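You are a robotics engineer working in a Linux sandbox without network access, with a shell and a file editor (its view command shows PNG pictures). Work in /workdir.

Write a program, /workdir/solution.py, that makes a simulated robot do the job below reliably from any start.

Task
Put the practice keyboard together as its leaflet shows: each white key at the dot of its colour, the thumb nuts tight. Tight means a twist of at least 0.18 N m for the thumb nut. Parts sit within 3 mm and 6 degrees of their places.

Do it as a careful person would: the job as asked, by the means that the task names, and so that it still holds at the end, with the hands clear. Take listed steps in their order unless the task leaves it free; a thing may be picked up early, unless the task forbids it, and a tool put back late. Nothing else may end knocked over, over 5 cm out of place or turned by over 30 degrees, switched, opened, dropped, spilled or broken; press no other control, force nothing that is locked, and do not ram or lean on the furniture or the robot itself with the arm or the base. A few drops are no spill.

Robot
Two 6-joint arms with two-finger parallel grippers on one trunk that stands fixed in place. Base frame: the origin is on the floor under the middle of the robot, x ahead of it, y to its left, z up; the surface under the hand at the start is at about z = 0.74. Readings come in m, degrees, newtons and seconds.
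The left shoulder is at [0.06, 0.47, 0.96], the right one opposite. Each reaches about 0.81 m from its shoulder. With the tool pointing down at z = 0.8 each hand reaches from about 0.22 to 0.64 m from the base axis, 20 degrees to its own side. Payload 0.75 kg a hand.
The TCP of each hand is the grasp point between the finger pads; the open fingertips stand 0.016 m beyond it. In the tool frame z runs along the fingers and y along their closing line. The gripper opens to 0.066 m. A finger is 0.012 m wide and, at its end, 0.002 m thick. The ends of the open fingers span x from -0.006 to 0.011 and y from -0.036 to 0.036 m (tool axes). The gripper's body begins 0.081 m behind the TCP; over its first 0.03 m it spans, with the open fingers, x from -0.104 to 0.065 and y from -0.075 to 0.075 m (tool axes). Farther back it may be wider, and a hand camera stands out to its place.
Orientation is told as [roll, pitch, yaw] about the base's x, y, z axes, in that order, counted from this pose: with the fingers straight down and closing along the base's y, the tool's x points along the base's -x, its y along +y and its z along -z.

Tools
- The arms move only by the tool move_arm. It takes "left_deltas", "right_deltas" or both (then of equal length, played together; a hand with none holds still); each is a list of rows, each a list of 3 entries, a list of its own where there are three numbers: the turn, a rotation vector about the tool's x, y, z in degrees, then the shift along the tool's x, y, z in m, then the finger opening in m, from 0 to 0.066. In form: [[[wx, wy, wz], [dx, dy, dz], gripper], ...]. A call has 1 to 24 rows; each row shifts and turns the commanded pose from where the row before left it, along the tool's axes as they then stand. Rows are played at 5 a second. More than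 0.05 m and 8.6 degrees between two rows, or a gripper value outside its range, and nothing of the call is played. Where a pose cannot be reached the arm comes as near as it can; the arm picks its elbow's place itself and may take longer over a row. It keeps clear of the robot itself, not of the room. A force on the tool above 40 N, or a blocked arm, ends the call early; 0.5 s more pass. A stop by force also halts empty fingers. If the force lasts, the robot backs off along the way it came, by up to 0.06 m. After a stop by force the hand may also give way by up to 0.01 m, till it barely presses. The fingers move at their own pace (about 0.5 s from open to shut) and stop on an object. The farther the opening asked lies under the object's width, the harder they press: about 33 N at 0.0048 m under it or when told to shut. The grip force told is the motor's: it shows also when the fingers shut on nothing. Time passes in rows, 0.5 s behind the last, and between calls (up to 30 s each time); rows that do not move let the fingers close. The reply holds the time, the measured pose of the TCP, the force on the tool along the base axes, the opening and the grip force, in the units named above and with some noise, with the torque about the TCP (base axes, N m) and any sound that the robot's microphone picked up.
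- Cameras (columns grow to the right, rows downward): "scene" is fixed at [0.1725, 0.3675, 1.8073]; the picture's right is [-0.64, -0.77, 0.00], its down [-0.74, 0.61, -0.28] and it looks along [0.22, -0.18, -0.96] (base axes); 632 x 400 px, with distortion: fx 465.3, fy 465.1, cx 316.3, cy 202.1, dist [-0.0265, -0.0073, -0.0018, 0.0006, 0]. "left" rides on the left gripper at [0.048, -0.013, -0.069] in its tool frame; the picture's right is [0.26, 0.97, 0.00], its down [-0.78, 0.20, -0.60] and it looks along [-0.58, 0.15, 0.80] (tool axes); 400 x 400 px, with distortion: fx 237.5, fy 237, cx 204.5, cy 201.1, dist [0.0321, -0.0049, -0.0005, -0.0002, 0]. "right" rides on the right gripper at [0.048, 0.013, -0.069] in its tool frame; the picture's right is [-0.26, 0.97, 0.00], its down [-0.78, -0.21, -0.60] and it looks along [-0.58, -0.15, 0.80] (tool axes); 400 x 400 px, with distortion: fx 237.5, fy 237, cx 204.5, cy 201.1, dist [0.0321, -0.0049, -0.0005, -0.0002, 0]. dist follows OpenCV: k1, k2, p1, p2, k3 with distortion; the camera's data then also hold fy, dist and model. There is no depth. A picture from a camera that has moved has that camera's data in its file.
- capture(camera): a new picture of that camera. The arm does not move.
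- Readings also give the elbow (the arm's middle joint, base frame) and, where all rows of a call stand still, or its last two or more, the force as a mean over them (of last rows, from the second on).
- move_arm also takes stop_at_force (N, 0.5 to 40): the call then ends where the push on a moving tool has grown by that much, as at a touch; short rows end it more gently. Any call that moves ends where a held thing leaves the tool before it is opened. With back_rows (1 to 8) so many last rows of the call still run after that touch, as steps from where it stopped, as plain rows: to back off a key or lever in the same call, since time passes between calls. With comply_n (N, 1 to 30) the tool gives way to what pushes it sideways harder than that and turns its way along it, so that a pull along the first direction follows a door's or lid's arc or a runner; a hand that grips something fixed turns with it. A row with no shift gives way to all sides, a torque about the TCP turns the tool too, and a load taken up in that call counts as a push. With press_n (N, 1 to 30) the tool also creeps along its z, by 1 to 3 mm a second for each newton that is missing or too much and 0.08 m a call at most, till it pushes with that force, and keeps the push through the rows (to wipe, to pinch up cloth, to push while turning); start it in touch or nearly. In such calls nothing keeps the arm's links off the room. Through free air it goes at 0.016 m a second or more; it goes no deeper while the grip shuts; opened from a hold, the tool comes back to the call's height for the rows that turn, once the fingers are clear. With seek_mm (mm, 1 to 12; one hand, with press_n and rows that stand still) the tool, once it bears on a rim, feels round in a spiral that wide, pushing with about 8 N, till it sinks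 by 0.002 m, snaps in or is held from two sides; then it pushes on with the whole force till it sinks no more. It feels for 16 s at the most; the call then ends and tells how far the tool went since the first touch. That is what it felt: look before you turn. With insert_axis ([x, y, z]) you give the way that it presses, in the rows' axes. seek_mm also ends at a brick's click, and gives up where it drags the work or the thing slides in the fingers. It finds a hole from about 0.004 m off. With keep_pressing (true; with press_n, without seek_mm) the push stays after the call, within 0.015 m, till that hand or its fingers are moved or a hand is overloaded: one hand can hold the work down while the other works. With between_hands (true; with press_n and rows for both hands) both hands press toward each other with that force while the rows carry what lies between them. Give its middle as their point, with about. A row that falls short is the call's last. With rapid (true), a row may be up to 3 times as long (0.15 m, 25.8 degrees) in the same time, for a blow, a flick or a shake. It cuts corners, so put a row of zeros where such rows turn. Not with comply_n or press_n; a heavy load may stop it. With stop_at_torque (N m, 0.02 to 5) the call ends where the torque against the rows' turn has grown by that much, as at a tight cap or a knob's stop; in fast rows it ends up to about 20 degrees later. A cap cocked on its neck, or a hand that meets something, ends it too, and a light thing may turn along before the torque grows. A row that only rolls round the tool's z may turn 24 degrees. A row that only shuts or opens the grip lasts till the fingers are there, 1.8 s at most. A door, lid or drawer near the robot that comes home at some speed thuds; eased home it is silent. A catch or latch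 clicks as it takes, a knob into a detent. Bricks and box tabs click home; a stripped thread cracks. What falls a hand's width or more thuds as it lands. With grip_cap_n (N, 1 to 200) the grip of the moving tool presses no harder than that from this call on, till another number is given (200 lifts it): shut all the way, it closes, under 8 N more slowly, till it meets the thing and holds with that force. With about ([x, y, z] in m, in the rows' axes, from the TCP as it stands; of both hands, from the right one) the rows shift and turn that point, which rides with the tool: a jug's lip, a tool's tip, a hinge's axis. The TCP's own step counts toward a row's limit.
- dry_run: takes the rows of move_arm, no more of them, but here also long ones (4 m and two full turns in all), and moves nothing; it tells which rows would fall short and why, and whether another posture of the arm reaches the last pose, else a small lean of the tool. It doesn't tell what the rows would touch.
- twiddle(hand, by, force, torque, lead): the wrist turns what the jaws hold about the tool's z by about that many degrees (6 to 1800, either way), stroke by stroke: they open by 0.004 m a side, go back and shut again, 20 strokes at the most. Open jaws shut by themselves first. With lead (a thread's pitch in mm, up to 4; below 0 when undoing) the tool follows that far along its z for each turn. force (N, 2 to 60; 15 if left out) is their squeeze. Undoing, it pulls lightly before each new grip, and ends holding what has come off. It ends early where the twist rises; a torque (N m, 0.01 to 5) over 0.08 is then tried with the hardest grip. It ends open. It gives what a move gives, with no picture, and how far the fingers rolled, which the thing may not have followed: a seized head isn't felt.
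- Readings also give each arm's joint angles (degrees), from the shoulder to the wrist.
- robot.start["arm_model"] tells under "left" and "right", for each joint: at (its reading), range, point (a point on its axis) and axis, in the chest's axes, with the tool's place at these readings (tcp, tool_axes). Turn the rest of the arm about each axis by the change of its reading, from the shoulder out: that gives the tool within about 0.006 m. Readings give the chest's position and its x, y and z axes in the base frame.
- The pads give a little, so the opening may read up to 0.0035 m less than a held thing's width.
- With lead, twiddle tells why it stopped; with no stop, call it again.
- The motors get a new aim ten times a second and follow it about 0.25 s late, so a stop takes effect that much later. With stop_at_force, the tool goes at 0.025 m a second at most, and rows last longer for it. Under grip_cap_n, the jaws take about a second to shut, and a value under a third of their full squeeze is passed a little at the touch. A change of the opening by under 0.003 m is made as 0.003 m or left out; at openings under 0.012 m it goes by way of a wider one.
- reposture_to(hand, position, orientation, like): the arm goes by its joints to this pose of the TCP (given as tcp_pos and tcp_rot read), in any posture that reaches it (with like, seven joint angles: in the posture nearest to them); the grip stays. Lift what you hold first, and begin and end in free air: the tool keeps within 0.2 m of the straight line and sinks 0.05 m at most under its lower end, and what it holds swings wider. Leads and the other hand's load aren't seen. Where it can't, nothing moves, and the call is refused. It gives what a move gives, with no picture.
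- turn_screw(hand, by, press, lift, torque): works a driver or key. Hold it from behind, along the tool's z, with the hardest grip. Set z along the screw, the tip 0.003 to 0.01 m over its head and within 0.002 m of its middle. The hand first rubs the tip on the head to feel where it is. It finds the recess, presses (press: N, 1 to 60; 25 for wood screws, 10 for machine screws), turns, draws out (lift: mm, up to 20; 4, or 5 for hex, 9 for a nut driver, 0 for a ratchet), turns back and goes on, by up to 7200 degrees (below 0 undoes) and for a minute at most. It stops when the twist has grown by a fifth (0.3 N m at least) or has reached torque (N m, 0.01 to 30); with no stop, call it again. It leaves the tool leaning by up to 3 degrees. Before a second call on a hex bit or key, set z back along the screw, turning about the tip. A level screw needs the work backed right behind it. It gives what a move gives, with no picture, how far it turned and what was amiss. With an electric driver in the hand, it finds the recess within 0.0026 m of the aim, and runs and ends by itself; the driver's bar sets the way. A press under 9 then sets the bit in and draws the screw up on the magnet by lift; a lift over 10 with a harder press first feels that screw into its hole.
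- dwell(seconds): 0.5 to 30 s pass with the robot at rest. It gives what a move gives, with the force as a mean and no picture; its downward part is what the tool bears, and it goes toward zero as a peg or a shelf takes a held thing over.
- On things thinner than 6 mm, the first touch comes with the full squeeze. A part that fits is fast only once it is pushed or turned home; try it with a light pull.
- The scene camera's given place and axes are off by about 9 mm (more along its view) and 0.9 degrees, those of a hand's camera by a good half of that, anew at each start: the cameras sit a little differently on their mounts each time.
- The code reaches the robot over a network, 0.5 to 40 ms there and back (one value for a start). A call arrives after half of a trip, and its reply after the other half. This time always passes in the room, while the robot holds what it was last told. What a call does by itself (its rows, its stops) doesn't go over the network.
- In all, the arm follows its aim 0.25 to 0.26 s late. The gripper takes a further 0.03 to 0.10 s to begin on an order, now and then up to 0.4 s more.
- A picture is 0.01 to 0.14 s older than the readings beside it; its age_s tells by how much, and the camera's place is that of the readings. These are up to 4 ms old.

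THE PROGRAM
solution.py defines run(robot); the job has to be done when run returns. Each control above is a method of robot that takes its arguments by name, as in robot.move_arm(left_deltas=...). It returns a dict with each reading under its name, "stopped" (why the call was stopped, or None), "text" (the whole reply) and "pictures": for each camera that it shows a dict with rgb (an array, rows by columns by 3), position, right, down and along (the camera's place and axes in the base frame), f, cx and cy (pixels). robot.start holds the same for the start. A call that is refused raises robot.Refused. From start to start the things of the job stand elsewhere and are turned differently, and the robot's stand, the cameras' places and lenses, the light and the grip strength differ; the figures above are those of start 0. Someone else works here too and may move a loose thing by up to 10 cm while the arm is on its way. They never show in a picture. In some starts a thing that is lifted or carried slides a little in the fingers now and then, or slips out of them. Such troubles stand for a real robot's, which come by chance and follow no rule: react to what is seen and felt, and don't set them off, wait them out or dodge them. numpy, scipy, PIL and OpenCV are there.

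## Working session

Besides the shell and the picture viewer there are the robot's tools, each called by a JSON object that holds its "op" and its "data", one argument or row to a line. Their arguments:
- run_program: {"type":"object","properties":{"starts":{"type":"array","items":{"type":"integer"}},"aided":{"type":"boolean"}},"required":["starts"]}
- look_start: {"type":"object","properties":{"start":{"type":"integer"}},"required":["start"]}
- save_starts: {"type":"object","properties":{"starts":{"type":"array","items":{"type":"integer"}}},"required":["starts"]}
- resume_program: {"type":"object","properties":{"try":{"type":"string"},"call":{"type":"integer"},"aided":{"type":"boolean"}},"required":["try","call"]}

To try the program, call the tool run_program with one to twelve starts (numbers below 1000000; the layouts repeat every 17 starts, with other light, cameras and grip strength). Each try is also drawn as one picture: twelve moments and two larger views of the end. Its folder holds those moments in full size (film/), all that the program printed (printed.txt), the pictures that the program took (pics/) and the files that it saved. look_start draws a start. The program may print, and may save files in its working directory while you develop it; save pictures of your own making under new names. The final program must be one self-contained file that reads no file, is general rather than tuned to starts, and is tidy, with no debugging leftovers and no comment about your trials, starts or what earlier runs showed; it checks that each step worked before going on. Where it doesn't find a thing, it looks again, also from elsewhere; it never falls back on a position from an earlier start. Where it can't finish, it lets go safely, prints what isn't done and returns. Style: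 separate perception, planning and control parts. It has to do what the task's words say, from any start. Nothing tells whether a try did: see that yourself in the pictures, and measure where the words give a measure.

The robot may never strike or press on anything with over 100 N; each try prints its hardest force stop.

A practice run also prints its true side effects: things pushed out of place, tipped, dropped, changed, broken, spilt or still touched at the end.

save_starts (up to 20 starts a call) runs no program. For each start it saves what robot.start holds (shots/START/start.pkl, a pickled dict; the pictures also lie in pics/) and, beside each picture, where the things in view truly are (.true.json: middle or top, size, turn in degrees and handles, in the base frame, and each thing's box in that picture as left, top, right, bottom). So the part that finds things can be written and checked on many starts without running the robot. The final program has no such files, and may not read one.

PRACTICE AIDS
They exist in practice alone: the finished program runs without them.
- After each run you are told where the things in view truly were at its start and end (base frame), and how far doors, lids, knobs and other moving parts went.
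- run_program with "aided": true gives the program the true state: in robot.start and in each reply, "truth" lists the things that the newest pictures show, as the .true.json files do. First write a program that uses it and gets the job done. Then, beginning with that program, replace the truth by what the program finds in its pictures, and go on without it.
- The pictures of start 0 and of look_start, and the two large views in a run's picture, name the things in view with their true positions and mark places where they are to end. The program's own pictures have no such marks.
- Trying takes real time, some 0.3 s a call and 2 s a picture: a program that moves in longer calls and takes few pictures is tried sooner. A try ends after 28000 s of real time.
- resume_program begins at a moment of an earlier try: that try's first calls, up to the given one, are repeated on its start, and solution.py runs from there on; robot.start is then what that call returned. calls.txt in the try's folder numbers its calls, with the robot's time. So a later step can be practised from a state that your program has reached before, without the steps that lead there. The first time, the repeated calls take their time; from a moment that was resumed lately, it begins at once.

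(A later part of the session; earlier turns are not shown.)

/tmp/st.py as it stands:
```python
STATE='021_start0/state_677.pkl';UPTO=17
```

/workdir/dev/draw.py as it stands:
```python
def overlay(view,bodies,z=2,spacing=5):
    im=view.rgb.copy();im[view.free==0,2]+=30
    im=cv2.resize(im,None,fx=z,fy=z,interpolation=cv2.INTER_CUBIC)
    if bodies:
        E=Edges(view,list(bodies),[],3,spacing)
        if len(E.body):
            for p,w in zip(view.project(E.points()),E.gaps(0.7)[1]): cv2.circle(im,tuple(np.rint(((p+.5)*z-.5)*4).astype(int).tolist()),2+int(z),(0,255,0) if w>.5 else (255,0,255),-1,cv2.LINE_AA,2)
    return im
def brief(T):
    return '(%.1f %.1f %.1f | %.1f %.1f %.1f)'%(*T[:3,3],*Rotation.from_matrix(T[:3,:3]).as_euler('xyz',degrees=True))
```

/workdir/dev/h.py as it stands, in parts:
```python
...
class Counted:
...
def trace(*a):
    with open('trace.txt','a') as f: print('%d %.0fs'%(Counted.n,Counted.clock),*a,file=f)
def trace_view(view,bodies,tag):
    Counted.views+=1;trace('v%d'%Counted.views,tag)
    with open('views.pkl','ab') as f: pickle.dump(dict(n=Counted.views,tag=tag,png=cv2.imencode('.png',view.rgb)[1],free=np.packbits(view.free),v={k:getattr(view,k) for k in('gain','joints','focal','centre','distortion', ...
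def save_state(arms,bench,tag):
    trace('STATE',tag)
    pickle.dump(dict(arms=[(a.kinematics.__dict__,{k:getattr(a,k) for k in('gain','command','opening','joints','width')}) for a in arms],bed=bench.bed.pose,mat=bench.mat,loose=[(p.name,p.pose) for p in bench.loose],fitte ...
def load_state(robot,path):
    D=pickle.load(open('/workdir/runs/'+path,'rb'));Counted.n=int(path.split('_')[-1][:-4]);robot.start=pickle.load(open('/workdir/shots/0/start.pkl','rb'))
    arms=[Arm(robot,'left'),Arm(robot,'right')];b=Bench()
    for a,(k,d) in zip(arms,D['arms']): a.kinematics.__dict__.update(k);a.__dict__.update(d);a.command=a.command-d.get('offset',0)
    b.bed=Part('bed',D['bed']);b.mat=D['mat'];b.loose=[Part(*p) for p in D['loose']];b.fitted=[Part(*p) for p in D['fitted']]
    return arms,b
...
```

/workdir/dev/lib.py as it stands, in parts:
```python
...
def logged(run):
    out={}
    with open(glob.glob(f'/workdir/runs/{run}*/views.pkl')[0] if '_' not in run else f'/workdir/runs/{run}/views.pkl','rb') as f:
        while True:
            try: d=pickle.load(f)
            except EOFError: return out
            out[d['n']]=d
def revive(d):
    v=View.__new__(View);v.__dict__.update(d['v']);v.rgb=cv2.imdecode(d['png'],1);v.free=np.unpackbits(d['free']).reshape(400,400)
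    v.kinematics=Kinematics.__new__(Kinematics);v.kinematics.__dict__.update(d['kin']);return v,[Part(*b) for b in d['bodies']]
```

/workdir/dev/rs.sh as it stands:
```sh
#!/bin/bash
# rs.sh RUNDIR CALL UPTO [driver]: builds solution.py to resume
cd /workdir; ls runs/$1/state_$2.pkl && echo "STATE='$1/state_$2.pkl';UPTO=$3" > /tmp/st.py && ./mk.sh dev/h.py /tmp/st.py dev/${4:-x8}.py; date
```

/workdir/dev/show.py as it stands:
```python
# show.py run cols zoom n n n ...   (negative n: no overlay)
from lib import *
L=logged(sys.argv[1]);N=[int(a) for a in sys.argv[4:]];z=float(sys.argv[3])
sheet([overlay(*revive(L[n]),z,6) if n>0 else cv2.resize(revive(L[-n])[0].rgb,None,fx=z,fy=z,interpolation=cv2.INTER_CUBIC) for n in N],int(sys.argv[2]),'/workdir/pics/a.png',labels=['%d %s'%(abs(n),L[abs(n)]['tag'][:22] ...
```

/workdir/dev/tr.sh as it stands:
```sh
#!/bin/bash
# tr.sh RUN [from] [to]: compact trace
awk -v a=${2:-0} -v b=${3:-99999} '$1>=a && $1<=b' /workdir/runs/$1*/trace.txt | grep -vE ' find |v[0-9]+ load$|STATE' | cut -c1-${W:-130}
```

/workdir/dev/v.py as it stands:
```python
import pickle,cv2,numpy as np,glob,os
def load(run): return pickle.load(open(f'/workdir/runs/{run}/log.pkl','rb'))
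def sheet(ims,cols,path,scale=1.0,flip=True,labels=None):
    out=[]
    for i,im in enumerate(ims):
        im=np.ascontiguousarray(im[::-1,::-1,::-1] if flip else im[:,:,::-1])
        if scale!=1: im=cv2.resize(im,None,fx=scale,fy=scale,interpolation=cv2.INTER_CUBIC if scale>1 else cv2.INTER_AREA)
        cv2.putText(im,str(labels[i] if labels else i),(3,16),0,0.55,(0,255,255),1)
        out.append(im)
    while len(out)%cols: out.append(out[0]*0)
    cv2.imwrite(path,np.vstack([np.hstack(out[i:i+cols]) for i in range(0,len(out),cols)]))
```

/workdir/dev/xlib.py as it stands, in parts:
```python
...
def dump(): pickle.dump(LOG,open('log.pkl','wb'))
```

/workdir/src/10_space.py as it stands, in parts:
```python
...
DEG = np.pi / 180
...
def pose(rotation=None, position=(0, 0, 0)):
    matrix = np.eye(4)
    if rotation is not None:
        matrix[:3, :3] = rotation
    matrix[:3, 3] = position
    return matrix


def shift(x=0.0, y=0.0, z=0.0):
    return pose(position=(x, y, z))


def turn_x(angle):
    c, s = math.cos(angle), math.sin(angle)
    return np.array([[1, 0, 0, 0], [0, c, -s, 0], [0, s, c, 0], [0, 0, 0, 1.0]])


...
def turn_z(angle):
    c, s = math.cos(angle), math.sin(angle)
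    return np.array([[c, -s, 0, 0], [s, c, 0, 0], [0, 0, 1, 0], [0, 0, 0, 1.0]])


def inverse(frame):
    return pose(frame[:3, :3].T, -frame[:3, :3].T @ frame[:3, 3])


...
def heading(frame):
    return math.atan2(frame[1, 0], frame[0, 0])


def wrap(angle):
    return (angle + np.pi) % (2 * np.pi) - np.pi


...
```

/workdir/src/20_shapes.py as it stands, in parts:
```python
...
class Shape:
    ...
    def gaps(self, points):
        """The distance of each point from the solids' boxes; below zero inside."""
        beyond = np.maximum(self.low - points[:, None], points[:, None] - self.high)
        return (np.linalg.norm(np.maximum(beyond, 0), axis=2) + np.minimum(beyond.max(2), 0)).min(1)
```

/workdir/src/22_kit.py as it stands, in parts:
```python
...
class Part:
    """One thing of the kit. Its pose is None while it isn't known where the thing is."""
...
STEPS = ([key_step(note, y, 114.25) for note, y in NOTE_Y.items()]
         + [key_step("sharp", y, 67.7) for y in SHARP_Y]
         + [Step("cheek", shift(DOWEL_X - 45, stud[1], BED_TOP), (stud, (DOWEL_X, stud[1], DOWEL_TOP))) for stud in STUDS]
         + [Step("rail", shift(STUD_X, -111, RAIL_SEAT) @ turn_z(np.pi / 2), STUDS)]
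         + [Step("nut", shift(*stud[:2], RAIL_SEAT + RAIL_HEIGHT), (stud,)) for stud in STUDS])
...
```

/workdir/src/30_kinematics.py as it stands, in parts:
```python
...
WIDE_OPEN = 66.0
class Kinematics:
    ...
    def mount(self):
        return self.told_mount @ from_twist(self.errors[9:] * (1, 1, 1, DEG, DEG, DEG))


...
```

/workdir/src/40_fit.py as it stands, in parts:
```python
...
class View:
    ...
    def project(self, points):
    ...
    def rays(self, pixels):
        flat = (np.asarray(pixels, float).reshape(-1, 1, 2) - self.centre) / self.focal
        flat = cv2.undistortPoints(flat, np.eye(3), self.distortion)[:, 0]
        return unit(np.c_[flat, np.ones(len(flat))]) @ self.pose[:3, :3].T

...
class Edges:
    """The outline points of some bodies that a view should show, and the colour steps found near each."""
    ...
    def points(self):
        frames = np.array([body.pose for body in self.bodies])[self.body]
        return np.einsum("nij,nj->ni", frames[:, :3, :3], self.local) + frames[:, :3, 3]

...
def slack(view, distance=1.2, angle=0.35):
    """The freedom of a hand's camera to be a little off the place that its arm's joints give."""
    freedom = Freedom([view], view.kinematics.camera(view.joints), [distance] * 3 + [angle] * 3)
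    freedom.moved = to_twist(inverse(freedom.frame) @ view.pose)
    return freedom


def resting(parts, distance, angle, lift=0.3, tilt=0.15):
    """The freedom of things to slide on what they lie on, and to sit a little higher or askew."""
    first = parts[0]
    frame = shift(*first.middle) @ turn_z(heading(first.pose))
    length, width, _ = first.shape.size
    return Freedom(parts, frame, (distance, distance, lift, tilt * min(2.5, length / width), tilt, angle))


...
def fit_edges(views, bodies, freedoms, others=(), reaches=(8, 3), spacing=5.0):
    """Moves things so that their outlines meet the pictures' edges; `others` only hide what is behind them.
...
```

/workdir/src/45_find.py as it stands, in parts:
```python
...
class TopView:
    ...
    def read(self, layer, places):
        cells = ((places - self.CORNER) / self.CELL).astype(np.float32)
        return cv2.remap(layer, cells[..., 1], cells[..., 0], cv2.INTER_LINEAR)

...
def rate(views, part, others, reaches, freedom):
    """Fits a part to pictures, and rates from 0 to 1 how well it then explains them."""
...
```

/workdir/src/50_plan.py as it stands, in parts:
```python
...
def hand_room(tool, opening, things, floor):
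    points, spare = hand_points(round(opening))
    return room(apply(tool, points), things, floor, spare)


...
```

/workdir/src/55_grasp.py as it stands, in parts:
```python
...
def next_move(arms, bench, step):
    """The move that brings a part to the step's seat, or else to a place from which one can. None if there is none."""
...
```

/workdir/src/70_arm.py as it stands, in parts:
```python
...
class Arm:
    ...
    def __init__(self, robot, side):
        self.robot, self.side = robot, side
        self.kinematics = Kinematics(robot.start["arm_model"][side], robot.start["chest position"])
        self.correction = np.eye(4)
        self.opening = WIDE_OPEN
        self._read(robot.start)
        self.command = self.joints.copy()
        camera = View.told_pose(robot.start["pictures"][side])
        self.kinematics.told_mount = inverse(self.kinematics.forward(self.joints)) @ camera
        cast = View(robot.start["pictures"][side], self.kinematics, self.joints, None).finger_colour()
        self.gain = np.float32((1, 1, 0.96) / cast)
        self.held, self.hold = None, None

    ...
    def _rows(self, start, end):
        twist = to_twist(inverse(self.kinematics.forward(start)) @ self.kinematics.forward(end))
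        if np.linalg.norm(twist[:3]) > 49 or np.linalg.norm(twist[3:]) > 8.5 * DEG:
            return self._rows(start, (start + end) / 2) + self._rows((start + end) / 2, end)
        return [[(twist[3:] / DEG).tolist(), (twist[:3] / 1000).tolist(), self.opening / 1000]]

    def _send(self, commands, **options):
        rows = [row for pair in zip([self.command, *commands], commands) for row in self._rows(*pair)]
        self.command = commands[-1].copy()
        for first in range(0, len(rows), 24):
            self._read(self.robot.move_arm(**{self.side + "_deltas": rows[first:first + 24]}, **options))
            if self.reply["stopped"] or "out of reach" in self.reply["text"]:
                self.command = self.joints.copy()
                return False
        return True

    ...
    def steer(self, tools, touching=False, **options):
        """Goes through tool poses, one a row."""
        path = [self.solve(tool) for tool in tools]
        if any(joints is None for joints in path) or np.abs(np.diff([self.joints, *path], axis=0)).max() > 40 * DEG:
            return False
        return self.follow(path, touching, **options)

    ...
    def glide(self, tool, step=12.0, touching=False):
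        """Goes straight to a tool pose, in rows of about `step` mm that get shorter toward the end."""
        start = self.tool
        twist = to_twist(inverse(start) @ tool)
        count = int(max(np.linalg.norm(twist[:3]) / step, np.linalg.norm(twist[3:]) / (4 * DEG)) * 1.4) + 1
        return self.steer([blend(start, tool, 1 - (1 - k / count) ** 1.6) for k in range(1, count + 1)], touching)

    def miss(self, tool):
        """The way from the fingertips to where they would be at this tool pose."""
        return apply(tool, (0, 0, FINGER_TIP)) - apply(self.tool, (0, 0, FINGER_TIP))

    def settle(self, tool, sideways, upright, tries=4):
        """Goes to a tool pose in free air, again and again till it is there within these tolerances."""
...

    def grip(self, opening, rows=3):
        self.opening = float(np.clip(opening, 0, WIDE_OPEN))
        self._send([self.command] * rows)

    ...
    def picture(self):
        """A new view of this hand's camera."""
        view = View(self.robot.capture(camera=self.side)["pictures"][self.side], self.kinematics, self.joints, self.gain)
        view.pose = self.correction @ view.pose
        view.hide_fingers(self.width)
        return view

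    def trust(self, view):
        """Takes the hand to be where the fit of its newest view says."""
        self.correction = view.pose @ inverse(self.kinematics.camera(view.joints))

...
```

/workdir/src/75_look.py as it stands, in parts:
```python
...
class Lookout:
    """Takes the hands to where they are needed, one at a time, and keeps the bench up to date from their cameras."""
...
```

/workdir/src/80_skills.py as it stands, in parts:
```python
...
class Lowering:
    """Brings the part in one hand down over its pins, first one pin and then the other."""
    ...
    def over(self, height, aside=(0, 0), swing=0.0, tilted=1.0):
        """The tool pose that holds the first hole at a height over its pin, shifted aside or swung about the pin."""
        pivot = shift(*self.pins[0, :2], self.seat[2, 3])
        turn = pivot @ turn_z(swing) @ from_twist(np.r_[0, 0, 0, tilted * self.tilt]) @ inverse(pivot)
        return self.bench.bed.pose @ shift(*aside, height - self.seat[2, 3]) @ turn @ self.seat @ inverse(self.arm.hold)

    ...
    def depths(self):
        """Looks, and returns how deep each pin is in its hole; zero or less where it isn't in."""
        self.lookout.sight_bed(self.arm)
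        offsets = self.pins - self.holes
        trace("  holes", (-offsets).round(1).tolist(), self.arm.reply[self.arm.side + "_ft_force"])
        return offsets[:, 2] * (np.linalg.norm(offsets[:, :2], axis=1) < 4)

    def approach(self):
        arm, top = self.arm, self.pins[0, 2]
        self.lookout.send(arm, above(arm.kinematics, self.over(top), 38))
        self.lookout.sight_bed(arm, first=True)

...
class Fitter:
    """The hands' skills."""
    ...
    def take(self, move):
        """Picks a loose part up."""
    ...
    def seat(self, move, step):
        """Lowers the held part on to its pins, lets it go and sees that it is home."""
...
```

```bash
cd /workdir; grep -vE 'v[0-9]+ load$|^right|^chest|^left_(el|jo)' runs/022_start0/trace.txt | cut -c1-420; ls runs/022*/state*
```

```text
677 0s STEP nut left True 1.0 (0.0 0.0 19.0 | 180.0 0.0 -0.0)
679 984s v1 part nut 0.82 [2.9 2.1 0.9]
684 991s gripped 24.1 [ 0.4 -0.3  0.5] 32.1
686 993s load nut 0.87 (0.2 -0.7 1.7 | -0.0 -2.3 0.0) 24.1
688 996s load nut 0.79 (-0.0 0.1 0.1 | 0.0 -0.3 -0.0) 24.1
688 996s v4 bed 0.80 122 all 0.84 778 load 0.80 40 [ 0.4 -0.3  0.9  0.1 -0.1 -0.2]
690 998s load nut 0.77 (-0.1 0.1 0.3 | 0.0 -0.2 0.0) 24.1
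690 998s v6 bed 0.74 89 all 0.81 748 load 0.73 41 [ 0.2 -0.2  0.7  0.1 -0.2 -0.2]
690 998s   holes [[-1.3, -1.6, 4.0]] [0.9, -0.3, 3.3]
694 1001s load nut 0.8 (-0.0 -0.1 -0.0 | 0.0 0.1 0.0) 24.1
694 1001s v8 bed 0.78 85 all 0.80 709 load 0.78 40 [ 0.4 -0.9  0.9  0.1 -0.1 -0.4]
694 1001s   holes [[0.4, 0.4, -1.9]] [-6.0, 3.7, 2.3]
696 1002s load nut 0.77 (-0.0 -0.0 0.0 | 0.0 -0.1 0.0) 24.1
696 1002s v10 bed 0.75 86 all 0.80 735 load 0.78 40 [ 0.2 -0.2  0.8  0.2 -0.2 -0.2]
696 1002s   holes [[0.3, -0.1, -2.4]] [6.6, -1.8, -0.4]
698 1003s load nut 0.76 (-0.0 -0.0 0.1 | 0.0 -0.2 -0.0) 24.1
698 1003s v12 bed 0.75 83 all 0.79 720 load 0.74 40 [ 0.2 -0.4  0.8  0.2 -0.3 -0.3]
698 1003s   holes [[0.2, 0.3, -5.4]] [-7.5, 3.0, 1.8]
700 1004s load nut 0.83 (0.7 -0.1 -0.3 | -0.0 -2.1 -0.0) 24.1
700 1004s v14 bed 0.77 87 all 0.80 715 load 0.82 39 [ 0.2 -0.2  0.6  0.2 -0.3 -0.3]
700 1004s   holes [[0.5, 0.6, -7.2]] [2.9, -0.8, 9.8]
701 1091s clock: 1090.7
left_tcp_pos: [0.4723, 0.2836, 0.8393]
left_tcp_rot: [1.7, -1.1, -102.6]
left_ft_force: [6.0, -1.7, -0.6]
left_mean force: [6.51, -2.83, 0.42]
left_wrist_torque: [0.04, 0.13, 0.05]
left_grip_width: 0.0659
left_gripper_force: 0.0
fingers rolled: 150.0
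strokes: 5 ['stopped', 'text', 'clock', 'chest position', 'chest axes', 'fingers rolled', 'strokes', 'pictures']
702 1091s v15 nut 0.72 (50.2 98.8 76.5 | -0.8 -0.2 0.0) tool (46.1 91.3 88.2 | 178.5 -2.0 73.8)
703 1194s ['fingers rolled: 91.0', 'strokes: 5'] ['stopped', 'text', 'clock', 'chest position', 'chest axes', 'fingers rolled', 'strokes', 'pictures']
704 1194s v16 nut 0.40 (50.5 97.1 77.7 | -0.3 -0.5 0.0) tool (50.2 94.6 86.1 | -178.2 -2.3 -3.7)
705 1229s   ! twiddle the arm has no room for the strokes stopped: the arm has no room for the strokes
705 1229s ['fingers rolled: 3.0', 'strokes: 3', 'stopped: the arm has no room for the strokes'] ['stopped', 'text', 'clock', 'chest position', 'chest axes', 'fingers rolled', 'strokes', 'pictures']
706 1229s v17 nut 0.69 (49.8 97.1 76.8 | -0.4 0.8 -0.0) tool (49.1 95.1 85.9 | -179.0 -2.6 23.9)
707 1253s   ! twiddle the arm has no room for the strokes stopped: the arm has no room for the strokes
707 1253s ['fingers rolled: 3.0', 'strokes: 3', 'stopped: the arm has no room for the strokes'] ['stopped', 'text', 'clock', 'chest position', 'chest axes', 'fingers rolled', 'strokes', 'pictures']
708 1253s v18 nut 0.27 (50.3 98.0 76.4 | -0.1 0.0 -0.0) tool (49.5 93.2 86.3 | -176.6 -1.3 -23.5)
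709 1290s   ! twiddle the arm has no room for the strokes stopped: the arm has no room for the strokes
709 1290s ['fingers rolled: 163.0', 'strokes: 4', 'stopped: the arm has no room for the strokes'] ['stopped', 'text', 'clock', 'chest position', 'chest axes', 'fingers rolled', 'strokes', 'pictures']
710 1290s v19 nut 0.34 (50.2 97.5 76.1 | -0.1 0.0 -0.0) tool (48.0 94.2 85.4 | -176.5 -1.5 -14.8)
711 1357s   ! twiddle the twist at the wrist rose to the torque asked for stopped: the twist at the wrist rose to the torque asked for
711 1357s ['fingers rolled: 24.0', 'strokes: 3', 'stopped: the twist at the wrist rose to the torque asked for'] ['stopped', 'text', 'clock', 'chest position', 'chest axes', 'fingers rolled', 'strokes', 'pictures']
712 1357s v20 nut 0.55 (49.7 97.6 76.2 | 0.3 -0.1 -0.0) tool (48.8 95.4 68.6 | -178.2 -4.2 55.7)ls: cannot access 'runs/022*/state*': No such file or directory
```

```bash
cd /workdir; python3 dev/show.py 022 3 1.3 1 -4 -14 -15 -17 -20
```

```text
(no output)
```

View /workdir/pics/a.png

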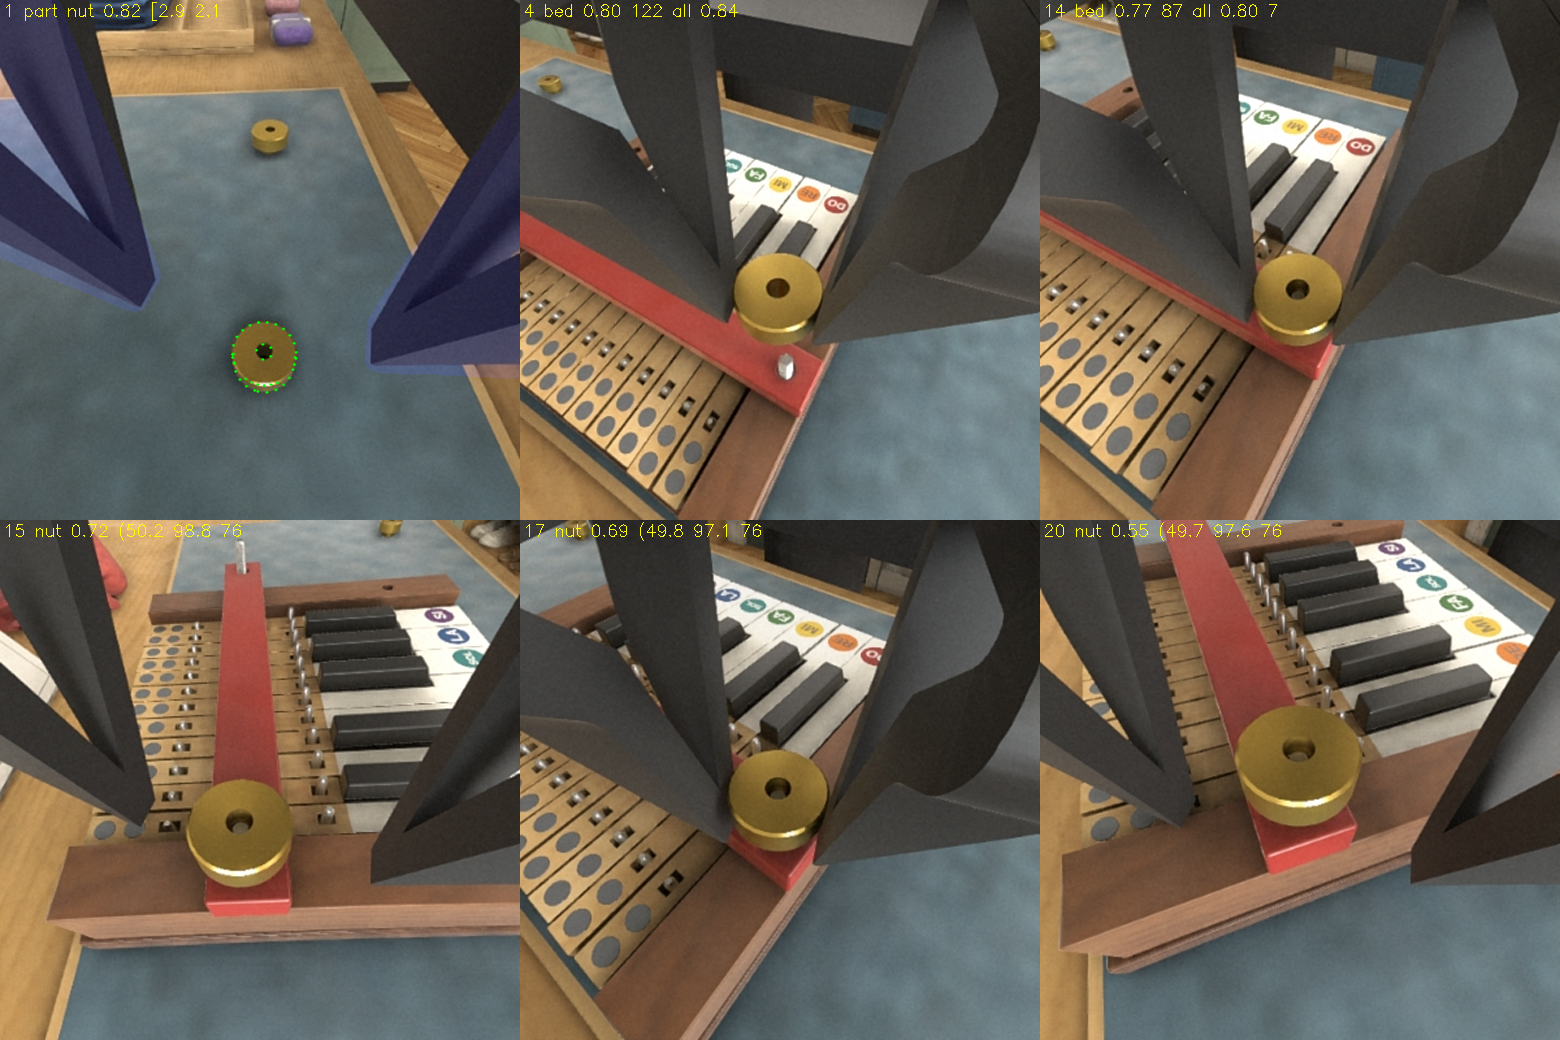

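```bash
cd /workdir && python3 - <<'E'
p='src/70_arm.py';s=open(p).read()
s=s.replace('''        self.opening = WIDE_OPEN
        self._read''','''        self.opening = self.last_opening = WIDE_OPEN
        self._read''')
s=s.replace('''        rows = [row for pair in zip([self.command, *commands], commands) for row in self._rows(*pair)]
        self.command = commands[-1].copy()
''','''        commands = [self.command] * (self.opening != self.last_opening) + commands
        rows = [row for pair in zip([self.command, *commands], commands) for row in self._rows(*pair)]
        self.command, self.last_opening = commands[-1].copy(), self.opening
''')
s=s.replace("def grip(self, opening, rows=3):","def grip(self, opening):").replace("self._send([self.command] * rows)","self._send([self.command])")
open(p,'w').write(s)
p='src/55_grasp.py';s=open(p).read()
s=s.rstrip('\n')+'''


def stroke_range(arm, bench, step, grasp):
    """The longest clockwise turn that an arm can give a nut on its stud with one grasp: (first angle, last angle)."""
    best, first, before = (0.0, 0.0), None, None
    for angle in np.arange(720, 0, -8) * DEG:
        tool = bench.bed.pose @ step.seat @ turn_z(angle) @ grasp.tool
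        joints = arm.kinematics.joints(tool, 3)
        if (joints is None or arm.kinematics.joints(shift(z=12) @ tool, 2) is None
                or hand_room(tool, grasp.width + 12, bench.fitted, bench.level) < 1):
            joints = None
        elif before is None or np.abs(joints - before).max() > 20 * DEG:
            first = angle
        elif first - angle > best[0] - best[1]:
            best = (first, angle)
        before = joints
    return best
'''
open(p,'w').write(s)
E
cat > dev/x9.py <<'E'
def run(robot):
    robot=Counted(robot);arms,bench=load_state(robot,STATE);look=Lookout(arms,bench);F=Fitter(look)
    try:
        step=STEPS[15]
        m=next_move(arms,bench,step);trace('STEP',step.name,m.arm.side,m.final,round(m.cost,1),brief(m.grasp.tool))
        F.take(m);arm=m.arm;p=m.part
        a0,a1=stroke_range(arm,bench,step,m.grasp);trace('range',a0/DEG,a1/DEG);mid=(a0+a1)/2;a0,a1=mid+90*DEG,mid-90*DEG
        L=Lowering(look,arm,step,bench.bed.pose@step.seat@turn_z(a0));L.approach();top=84
        arm.glide(L.over(top+5));L.depths();arm.settle(L.over(top+2.5),0.6,1.3)
        arm.glide(L.over(top-9),2,True);L.depths();h=L.height
        def T(a,h): return bench.bed.pose@shift(*step.pins[0][:2],h)@turn_z(a)@m.grasp.tool
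        for k in range(24):
            arm.opening=0
            ok=arm.steer([T(a,h-1) if k else L.over(h-2,swing=a-a0) for a in np.linspace(a0,a1,23)[1:]],True,stop_at_torque=0.3)
            trace('stroke',k,ok,round(wrap(heading(inverse(bench.bed.pose)@arm.tool@inverse(m.grasp.tool))-a1)/DEG),arm.miss(T(a1,h)).round(1),arm.reply['left_ft_force'],arm.reply['left_wrist_torque'],arm.width)
            if not ok:
                save_state(arms,bench,'stop');pickle.dump((a0,a1,h,arm.correction),open('extra_%d.pkl'%Counted.n,'wb'))
                if h<71: break
            arm.held=None;arm.opening=38;now=a1+(heading(inverse(bench.bed.pose)@arm.tool@inverse(m.grasp.tool))-a1+1)%(2*np.pi)-1
            arm.steer([T(a,h) for a in np.linspace(now,a0,23)[1:]])
            v=arm.picture();p.pose=bench.bed.pose@shift(*step.pins[0][:2],h);B=[bench.bed]+bench.fitted+[p]
            su=fit_edges([v],B,[slack(v),resting(B,1,0.3,1e-3,1e-4),resting([p],0.3,0.1,lift=2,tilt=0.5)],(),(7,3),5);arm.trust(v)
            h=(inverse(bench.bed.pose)@p.pose)[2,3];trace_view(v,B,'nut %.2f %s miss %s'%(su[p].share,brief(inverse(bench.bed.pose)@p.pose),arm.miss(T(a0,h)).round(1)))
            if np.linalg.norm(arm.miss(T(a0,h)))>1.5: arm.glide(T(a0,h))
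    except Exception: print(traceback.format_exc()[-600:])
E
dev/rs.sh 021_start0 677 17 x9
```

```text
runs/021_start0/state_677.pkl
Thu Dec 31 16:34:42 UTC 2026
```

{"op": "resume_program", "data": {
  "try": "021_start0",
  "call": 677
}}

```text
start 0: the program ran to its end; ended at 1298 s after 96 calls; force stops 0; side effects: none; picture: runs/023_start0/film.png
truly, at the start (base frame, m): key bed middle [0.427, 0.189, 0.791], turned -90.0 degrees; do key middle [0.436, 0.516, 0.758], turned -90.0 degrees; re key middle [0.436, 0.387, 0.758], turned -90.0 degrees; mi key middle [0.435, 0.602, 0.758], turned -90.0 degrees; fa key middle [0.436, 0.344, 0.758], turned -90.0 degrees; sol key middle [0.436, 0.473, 0.758], turned -90.0 degrees; la key middle [0.436, 0.559, 0.758], turned -90.0 degrees; si key middle [0.436, 0.43, 0.758], turned -90.0 degrees; sharp key middle [0.451, 0.037, 0.763], turned -90.0 degrees; sharp key middle [0.451, -0.002, 0.763], turned -90.0 degrees; sharp key middle [0.451, -0.041, 0.763], turned -90.0 degrees; sharp key middle [0.522, -0.08, 0.763], turned -81.0 degrees; sharp key middle [0.451, -0.119, 0.763], turned -90.0 degrees; cheek block middle [0.438, -0.167, 0.767], turned -90.0 degrees; cheek block middle [0.317, -0.216, 0.767], turned -90.0 degrees; key stop rail middle [0.237, 0.36, 0.757], turned 86.0 degrees
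truly, at the end (base frame, m): key bed middle [0.426, 0.193, 0.791], turned -90.0 degrees; do key middle [0.437, 0.263, 0.785], turned -90.0 degrees; re key middle [0.436, 0.24, 0.785], turned -90.0 degrees; mi key middle [0.437, 0.216, 0.785], turned -90.0 degrees; fa key middle [0.436, 0.192, 0.785], turned -91.0 degrees; sol key middle [0.436, 0.169, 0.785], turned -91.0 degrees; la key middle [0.436, 0.145, 0.785], turned -90.0 degrees; si key middle [0.436, 0.122, 0.785], turned -90.0 degrees; sharp key middle [0.46, 0.253, 0.79], turned -91.0 degrees; sharp key middle [0.459, 0.225, 0.79], turned -90.0 degrees; sharp key middle [0.459, 0.184, 0.79], turned -90.0 degrees; sharp key middle [0.46, 0.13, 0.79], turned -91.0 degrees; sharp key middle [0.46, 0.157, 0.79], turned -90.0 degrees; cheek block middle [0.436, 0.095, 0.784], turned -90.0 degrees; cheek block middle [0.437, 0.29, 0.784], turned -91.0 degrees; key stop rail middle [0.476, 0.192, 0.81], turned 90.0 degrees
```

```bash
cd /workdir; grep -vE 'load|bed' runs/023_start0/trace.txt | sed 's/  */ /g' | cut -c1-200; ls runs/023*/state*
```

```text
677 0s STEP nut left True 1.0 (0.0 0.0 19.0 | 180.0 0.0 -0.0)
679 984s v1 part nut 0.82 [2.8 2.3 0.9]
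684 990s gripped 24.1 [-1.1 1.7 -4.4] 32.9
686 992s range 680.0 352.0
691 1001s holes [[-1.7, -2.5, 4.3]] [0.8, -1.4, 3.7]
696 1006s holes [[2.7, -1.1, 2.6]] [-4.6, 2.4, 16.5]
697 1012s stroke 0 True 0 [ 0.4 4.3 -4.1] [-10.9, 2.7, 5.1] [-0.04, -0.12, 0.03] 24.400000000000002
700 1018s v9 nut 0.15 (50.7 98.0 86.4 | -0.0 0.0 0.0) miss [-2.3 1. -0.3]
702 1025s stroke 1 True 0 [-0.6 0.3 0.4] [3.8, -1.6, 1.3] [0.05, 0.19, 0.01] 0.0
704 1030s v10 nut 0.15 (50.7 98.0 86.4 | -0.0 -0.0 0.0) miss [-0.2 -0. -0.5]
706 1037s stroke 2 True 1 [-0.7 0. 1.3] [-0.5, 1.1, -1.1] [-0.04, -0.06, 0.05] 0.0
708 1043s v11 nut 0.14 (50.6 98.0 85.8 | 0.0 0.0 0.0) miss [-0.8 0.1 -0.1]
709 1050s stroke 3 True 1 [-0.6 -0.3 0.7] [3.2, -1.5, -0.8] [0.06, 0.07, 0.05] 0.0
711 1056s v12 nut 0.16 (50.7 98.0 86.0 | 0.0 0.0 -0.0) miss [-0.1 0.2 0.2]
712 1062s stroke 4 True 1 [-0. 0. 0.8] [4.7, -1.8, 1.1] [0.03, 0.24, 0.08] 0.0
714 1068s v13 nut 0.15 (50.6 98.0 85.7 | 0.0 0.0 -0.0) miss [-0.3 -0.1 0.1]
715 1074s stroke 5 True 1 [ 0.1 -0.4 0.4] [-2.1, 1.7, -1.5] [-0.13, -0.15, 0.04] 0.0
717 1080s v14 nut 0.15 (50.6 98.0 85.6 | -0.0 -0.0 0.0) miss [ 0.1 0.1 -0.2]
718 1085s stroke 6 True 1 [-0.3 -0.1 1.1] [6.2, -2.0, -0.7] [0.02, 0.22, 0.06] 0.0
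720 1091s v15 nut 0.16 (50.6 98.0 85.2 | -0.0 0.0 -0.0) miss [ 0.1 0.2 -0.2]
721 1098s stroke 7 True 0 [-0.3 -0.3 0.8] [1.4, 0.1, -1.0] [-0.05, -0.1, -0.03] 0.0
723 1104s v16 nut 0.14 (50.6 98.0 85.3 | -0.0 -0.0 0.0) miss [0.2 0.1 0.4]
724 1110s stroke 8 True 1 [-0.6 -0.5 0.5] [-1.0, 1.0, -0.7] [-0.08, -0.08, 0.07] 0.0
726 1116s v17 nut 0.17 (50.7 98.0 85.0 | -0.0 0.0 -0.0) miss [-0.2 -0.5 -0.7]
728 1122s stroke 9 True 0 [ 0. -0.3 1.1] [-0.5, -0.4, -2.3] [-0.07, -0.2, 0.02] 0.0
730 1128s v18 nut 0.13 (50.6 98.0 84.7 | 0.0 -0.0 0.0) miss [-0. -0.1 0.2]
731 1134s stroke 10 True 1 [ 0.4 -0.4 1. ] [-3.9, 1.4, -1.6] [-0.05, -0.2, 0.0] 0.0
733 1139s v19 nut 0.16 (50.6 98.0 85.1 | -0.0 0.0 0.0) miss [0.4 0.3 0.5]
734 1147s stroke 11 True 0 [-0.4 -0.2 1.2] [-2.1, 0.0, -1.6] [-0.04, -0.18, 0.0] 0.0
736 1152s v20 nut 0.15 (50.6 98.0 85.3 | -0.0 -0.0 0.0) miss [-0.4 0.4 0.7]
737 1158s stroke 12 True 1 [-0.1 0. 1. ] [5.0, -1.5, -0.4] [0.01, 0.24, 0.01] 0.0
739 1164s v21 nut 0.13 (50.6 98.0 84.9 | -0.0 0.0 -0.0) miss [ 0.2 0.1 -0.1]
741 1170s stroke 13 True 1 [ 0.1 -0.8 0.6] [-1.1, 0.0, -0.7] [-0.03, -0.13, 0.01] 0.0
743 1176s v22 nut 0.14 (50.7 98.0 85.2 | -0.0 -0.0 -0.0) miss [ 0.5 -0.3 0.1]
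744 1182s stroke 14 True 1 [-0.3 -0.1 0.6] [3.3, -1.1, -0.3] [0.06, 0.16, 0.02] 0.0
746 1187s v23 nut 0.14 (50.6 98.0 85.1 | -0.0 -0.0 -0.0) miss [-0.2 -0.5 -0. ]
747 1193s stroke 15 True 0 [-0.2 0.7 0.2] [2.1, -1.5, 0.3] [0.01, 0.13, 0.05] 0.0
749 1198s v24 nut 0.14 (50.6 98.0 85.2 | -0.0 0.0 0.0) miss [-0.4 -0.1 0. ]
750 1205s stroke 16 True 1 [-0.5 0.8 0.6] [3.8, -1.6, -0.1] [0.06, 0.18, 0.02] 0.0
752 1210s v25 nut 0.16 (50.7 98.0 85.3 | -0.0 0.0 -0.0) miss [-0.3 0.5 -0.2]
753 1220s stroke 17 True 0 [-0.1 0.1 0.7] [0.8, 0.7, -0.8] [0.02, -0.07, 0.02] 0.0
755 1226s v26 nut 0.15 (50.6 98.0 85.4 | -0.0 -0.0 -0.0) miss [ 0.1 -0.5 0.2]
756 1231s stroke 18 True 0 [ 0. -0. 1.] [-1.2, 0.6, -0.9] [-0.05, -0.14, 0.03] 0.0
758 1237s v27 nut 0.14 (50.6 98.0 85.1 | -0.0 -0.0 0.0) miss [-0.1 0.3 -0.1]
759 1243s stroke 19 True 1 [-0.1 -0.4 1. ] [-1.1, 1.2, -1.0] [-0.06, -0.17, 0.02] 0.0
761 1249s v28 nut 0.17 (50.7 98.0 85.3 | -0.0 0.0 0.0) miss [-0.1 0.5 0.2]
762 1255s stroke 20 True 1 [ 0.3 -0.6 0.6] [-1.0, 0.9, -0.9] [-0.1, -0.13, 0.05] 0.0
764 1261s v29 nut 0.15 (50.7 98.0 84.9 | -0.0 0.0 -0.0) miss [0.9 0.1 0.4]
765 1267s stroke 21 True 1 [-0. 0.5 0.9] [3.1, -2.2, -0.8] [0.01, 0.11, 0.08] 0.0
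767 1273s v30 nut 0.15 (50.6 98.0 84.9 | -0.0 -0.0 0.0) miss [ 0.3 -0.1 0.1]
768 1282s stroke 22 True 1 [-0.6 -0.7 0.1] [-2.1, 1.5, -1.6] [-0.12, -0.18, 0.05] 0.0
770 1287s v31 nut 0.14 (50.6 98.0 84.9 | -0.0 -0.0 0.0) miss [ 0. 0.4 -0.2]
771 1293s stroke 23 True 1 [-0. -0. 0.8] [2.6, -1.4, -0.7] [0.02, 0.14, 0.04] 0.0
773 1298s v32 nut 0.14 (50.7 98.0 85.0 | -0.0 -0.0 -0.0) miss [ 0.1 0.1 -0. ]ls: cannot access 'runs/023*/state*': No such file or directory
```

```bash
cd /workdir && dev/tr.sh 023 677 700 | grep -E 'load|bed'; awk '$1<=696' runs/023_start0/moves.txt | sed 's/  */ /g; s/dq \[[^]]*\]//' | cut -c1-170;  python3 dev/show.py 023 4 1 2 6 8 -9
```

```text
686 992s load nut 0.89 (-0.7 -0.7 -0.2 | -0.0 -3.0 0.0) 24.1
689 999s load nut 0.8 (-0.2 0.3 0.4 | 0.1 -0.3 0.0) 24.1
689 999s v4 bed 0.82 54 all 0.79 683 load 0.79 41 [-0.4 -0.7  0.9  0.   0.4 -0. ]
691 1001s load nut 0.76 (-1.3 -0.1 0.0 | -0.0 4.4 0.0) 24.1
691 1001s v6 bed 0.85 32 all 0.80 639 load 0.75 38 [ 0.1 -0.9  0.7 -0.1  0.3 -0. ]
696 1006s load nut 0.78 (-0.2 0.2 -1.0 | -0.1 2.1 0.0) 24.400000000000002
696 1006s v8 bed 0.86 30 all 0.80 570 load 0.77 41 [ 0.  -0.4  0.5  0.   0.2 -0. ]
678 l 13 True q [-62. 45. 67. -3. 68. 43.]  err [ 0.08 0.44 -0.14 0.4 0.09 -0.07] miss [-1.5 -1.5 3.5] [1.3, -1.4, 3.4] [0.13, 0.14, 0.04] 65.9
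680 l 3 True q [-62. 46. 69. -3. 65. 42.]  err [ 0.01 0.12 0.04 0.31 -0.01 0.31] miss [-0.7 -1. 1.4] [1.0, -2.6, 2.6] [0.23, 0.04, -0.05] 42.0
681 l 6 True q [-62. 48. 69. -3. 62. 41.]  err [-0.01 0.23 -0.12 0.46 0.38 -0.19] miss [-0.4 -1.8 1.7] [-2.1, 5.4, 1.7] [0.16, 0.13, 0.0] 42.0
682 l 1 True q [-62. 48. 70. -3. 62. 42.]  err [ 0. 0.12 0.01 0.41 -0.13 -0.12] miss [-1.1 -0.6 1.2] [2.1, -2.6, 2.6] [0.21, 0.08, -0.03] 42.0
683 l 1 True q [-62. 48. 70. -3. 62. 41.]  err [ 0.01 -0.09 -0.04 0.09 0.25 -0.17] miss [-0.1 -0.4 -1. ] [0.4, 0.4, -5.1] [-0.2, -0.11, -0.04] 42.0
685 l 6 True q [-62. 44. 68. -3. 67. 41.]  err [ 0.02 -0.09 0.23 -0.01 -0.3 -0.13] miss [-0.1 -0.1 0.3] [0.9, 0.5, -5.6] [-0.2, -0.08, -0.03] 24.1
688 l 27 True q [-21. 24. 90. -7. 66. -87.]  err [ 0.23 0.06 0.39 -1.2 -0.39 1.02] miss [1.3 1.6 2. ] [10.7, -3.7, -1.5] [0.11, 0.15, -0.04] 24.1
690 l 4 True q [-21. 26. 92. -7. 62. -87.]  err [ 0.06 0.05 0.12 -0.76 -0.04 0.18] miss [1.1 1.6 0.7] [0.8, -1.4, 3.7] [0.01, 0.21, 0.0] 24.1
692 l 2 True q [-23. 26. 92. -2. 61. -91.]  err [ 0.11 -0.01 0.14 -0.57 -0.04 0.58] miss [0.9 0.6 0.5] [2.0, -0.7, 3.0] [0.01, 0.2, -0.04] 24.1
693 l 1 True q [-23. 26. 92. -1. 61. -92.]  err [-0.17 -0. -0.05 0.12 0.33 -0.43] miss [ 1.2 0.6 -0.2] [-4.5, 3.3, -1.5] [-0.08, -0.14, 0.02] 24.1
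694 l 1 True q [-23. 26. 92. -1. 61. -92.]  err [-0.06 0.04 -0.07 0.12 0.11 -0.32] miss [ 0.1 0.1 -0. ] [2.4, -1.3, 1.1] [0.11, 0.2, 0.0] 24.1
695 l 9 T True q [-23. 26. 92. -1. 60. -92.]  err [ 0.07 -1.05 -0.43 0.01 0.56 -0.09] miss [ -2.6 0.5 -10.3] [-4.6, 2.4, 16.5] [0.19, 0.19, 0.02] 24.4
```

View /workdir/pics/a.png

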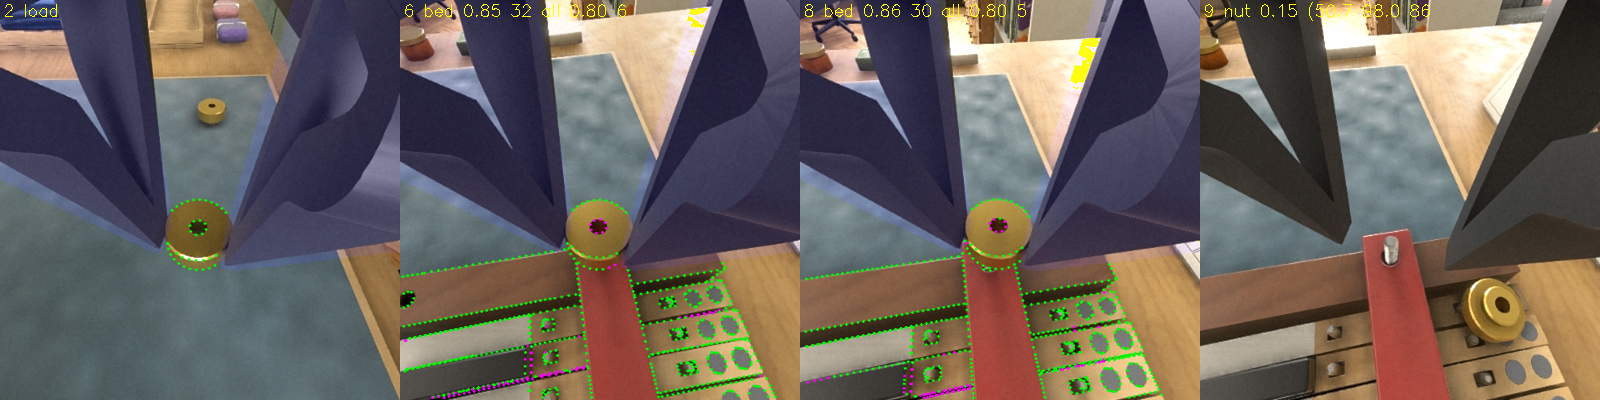

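```bash
cd /workdir; cat > dev/t4.py <<'E'
from lib import *
def crop(v,p,z=8,S=400,dots=True):
    c=v.project(p.middle);M=np.array([[z,0,S/2-z*c[0]],[0,z,S/2-z*c[1]]]);im=cv2.warpAffine(v.rgb,M,(S,S),flags=cv2.INTER_CUBIC)
    E=Edges(v,[p],[],3,2)
    if dots:
        for q,w in zip(v.project(E.points()),E.gaps(0.7)[1]): cv2.circle(im,tuple(np.rint(M@np.r_[q,1]).astype(int).tolist()),2,(0,255,0) if w>.5 else (255,0,255),-1)
    return im
if __name__=='__main__':
  A=logged('022');B=logged('023');ims=[]
  v,b=revive(A[20]);p=[q for q in b if q.name=='nut' and q.pose[2,3]>800][0];ims.append(crop(v,p,3.5))
  v,b=revive(A[15]);p=[q for q in b if q.name=='nut' and q.pose[2,3]>800][0];ims.append(crop(v,p,4))
  far=[q for q in b if q.name=='nut' and q.pose[2,3]<800][0]
  for n in(1,4):
    v,_=revive(A[n]);rate([v],far,[],(7,3),resting([far],5,1,0.1,0.1));ims.append(crop(v,far,10))
  v,b=revive(B[9]);ray=v.rays([[400-293,400-311]])[0];o=v.pose[:3,3];p=Part('nut',shift(*(o+ray*(749+60-o[2])/ray[2]))@shift(z=7)@turn_x(np.pi));print(rate([v],p,[],(12,7,3),resting([p],5,1,5,8)),brief(p.pose));ims.append(crop(v,p,5))
  for n in(2,6,8):
    v,b=revive(B[n]);p=[q for q in b if q.name=='nut'][0];ims.append(crop(v,p,5));print(brief(v.kinematics.mount@inverse(v.pose)@p.pose))
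  sheet(ims,4,'/workdir/pics/a.png')
E
cd dev; python3 t4.py
```

```text
0.4247678119947267 (514.6 259.6 813.1 | -173.5 -5.8 -0.5)
(-0.5 -0.7 23.2 | 180.0 -2.7 0.0)
(-0.2 -0.7 23.6 | -180.0 1.5 0.0)
(0.5 -0.5 22.6 | 179.9 3.7 0.0)
```

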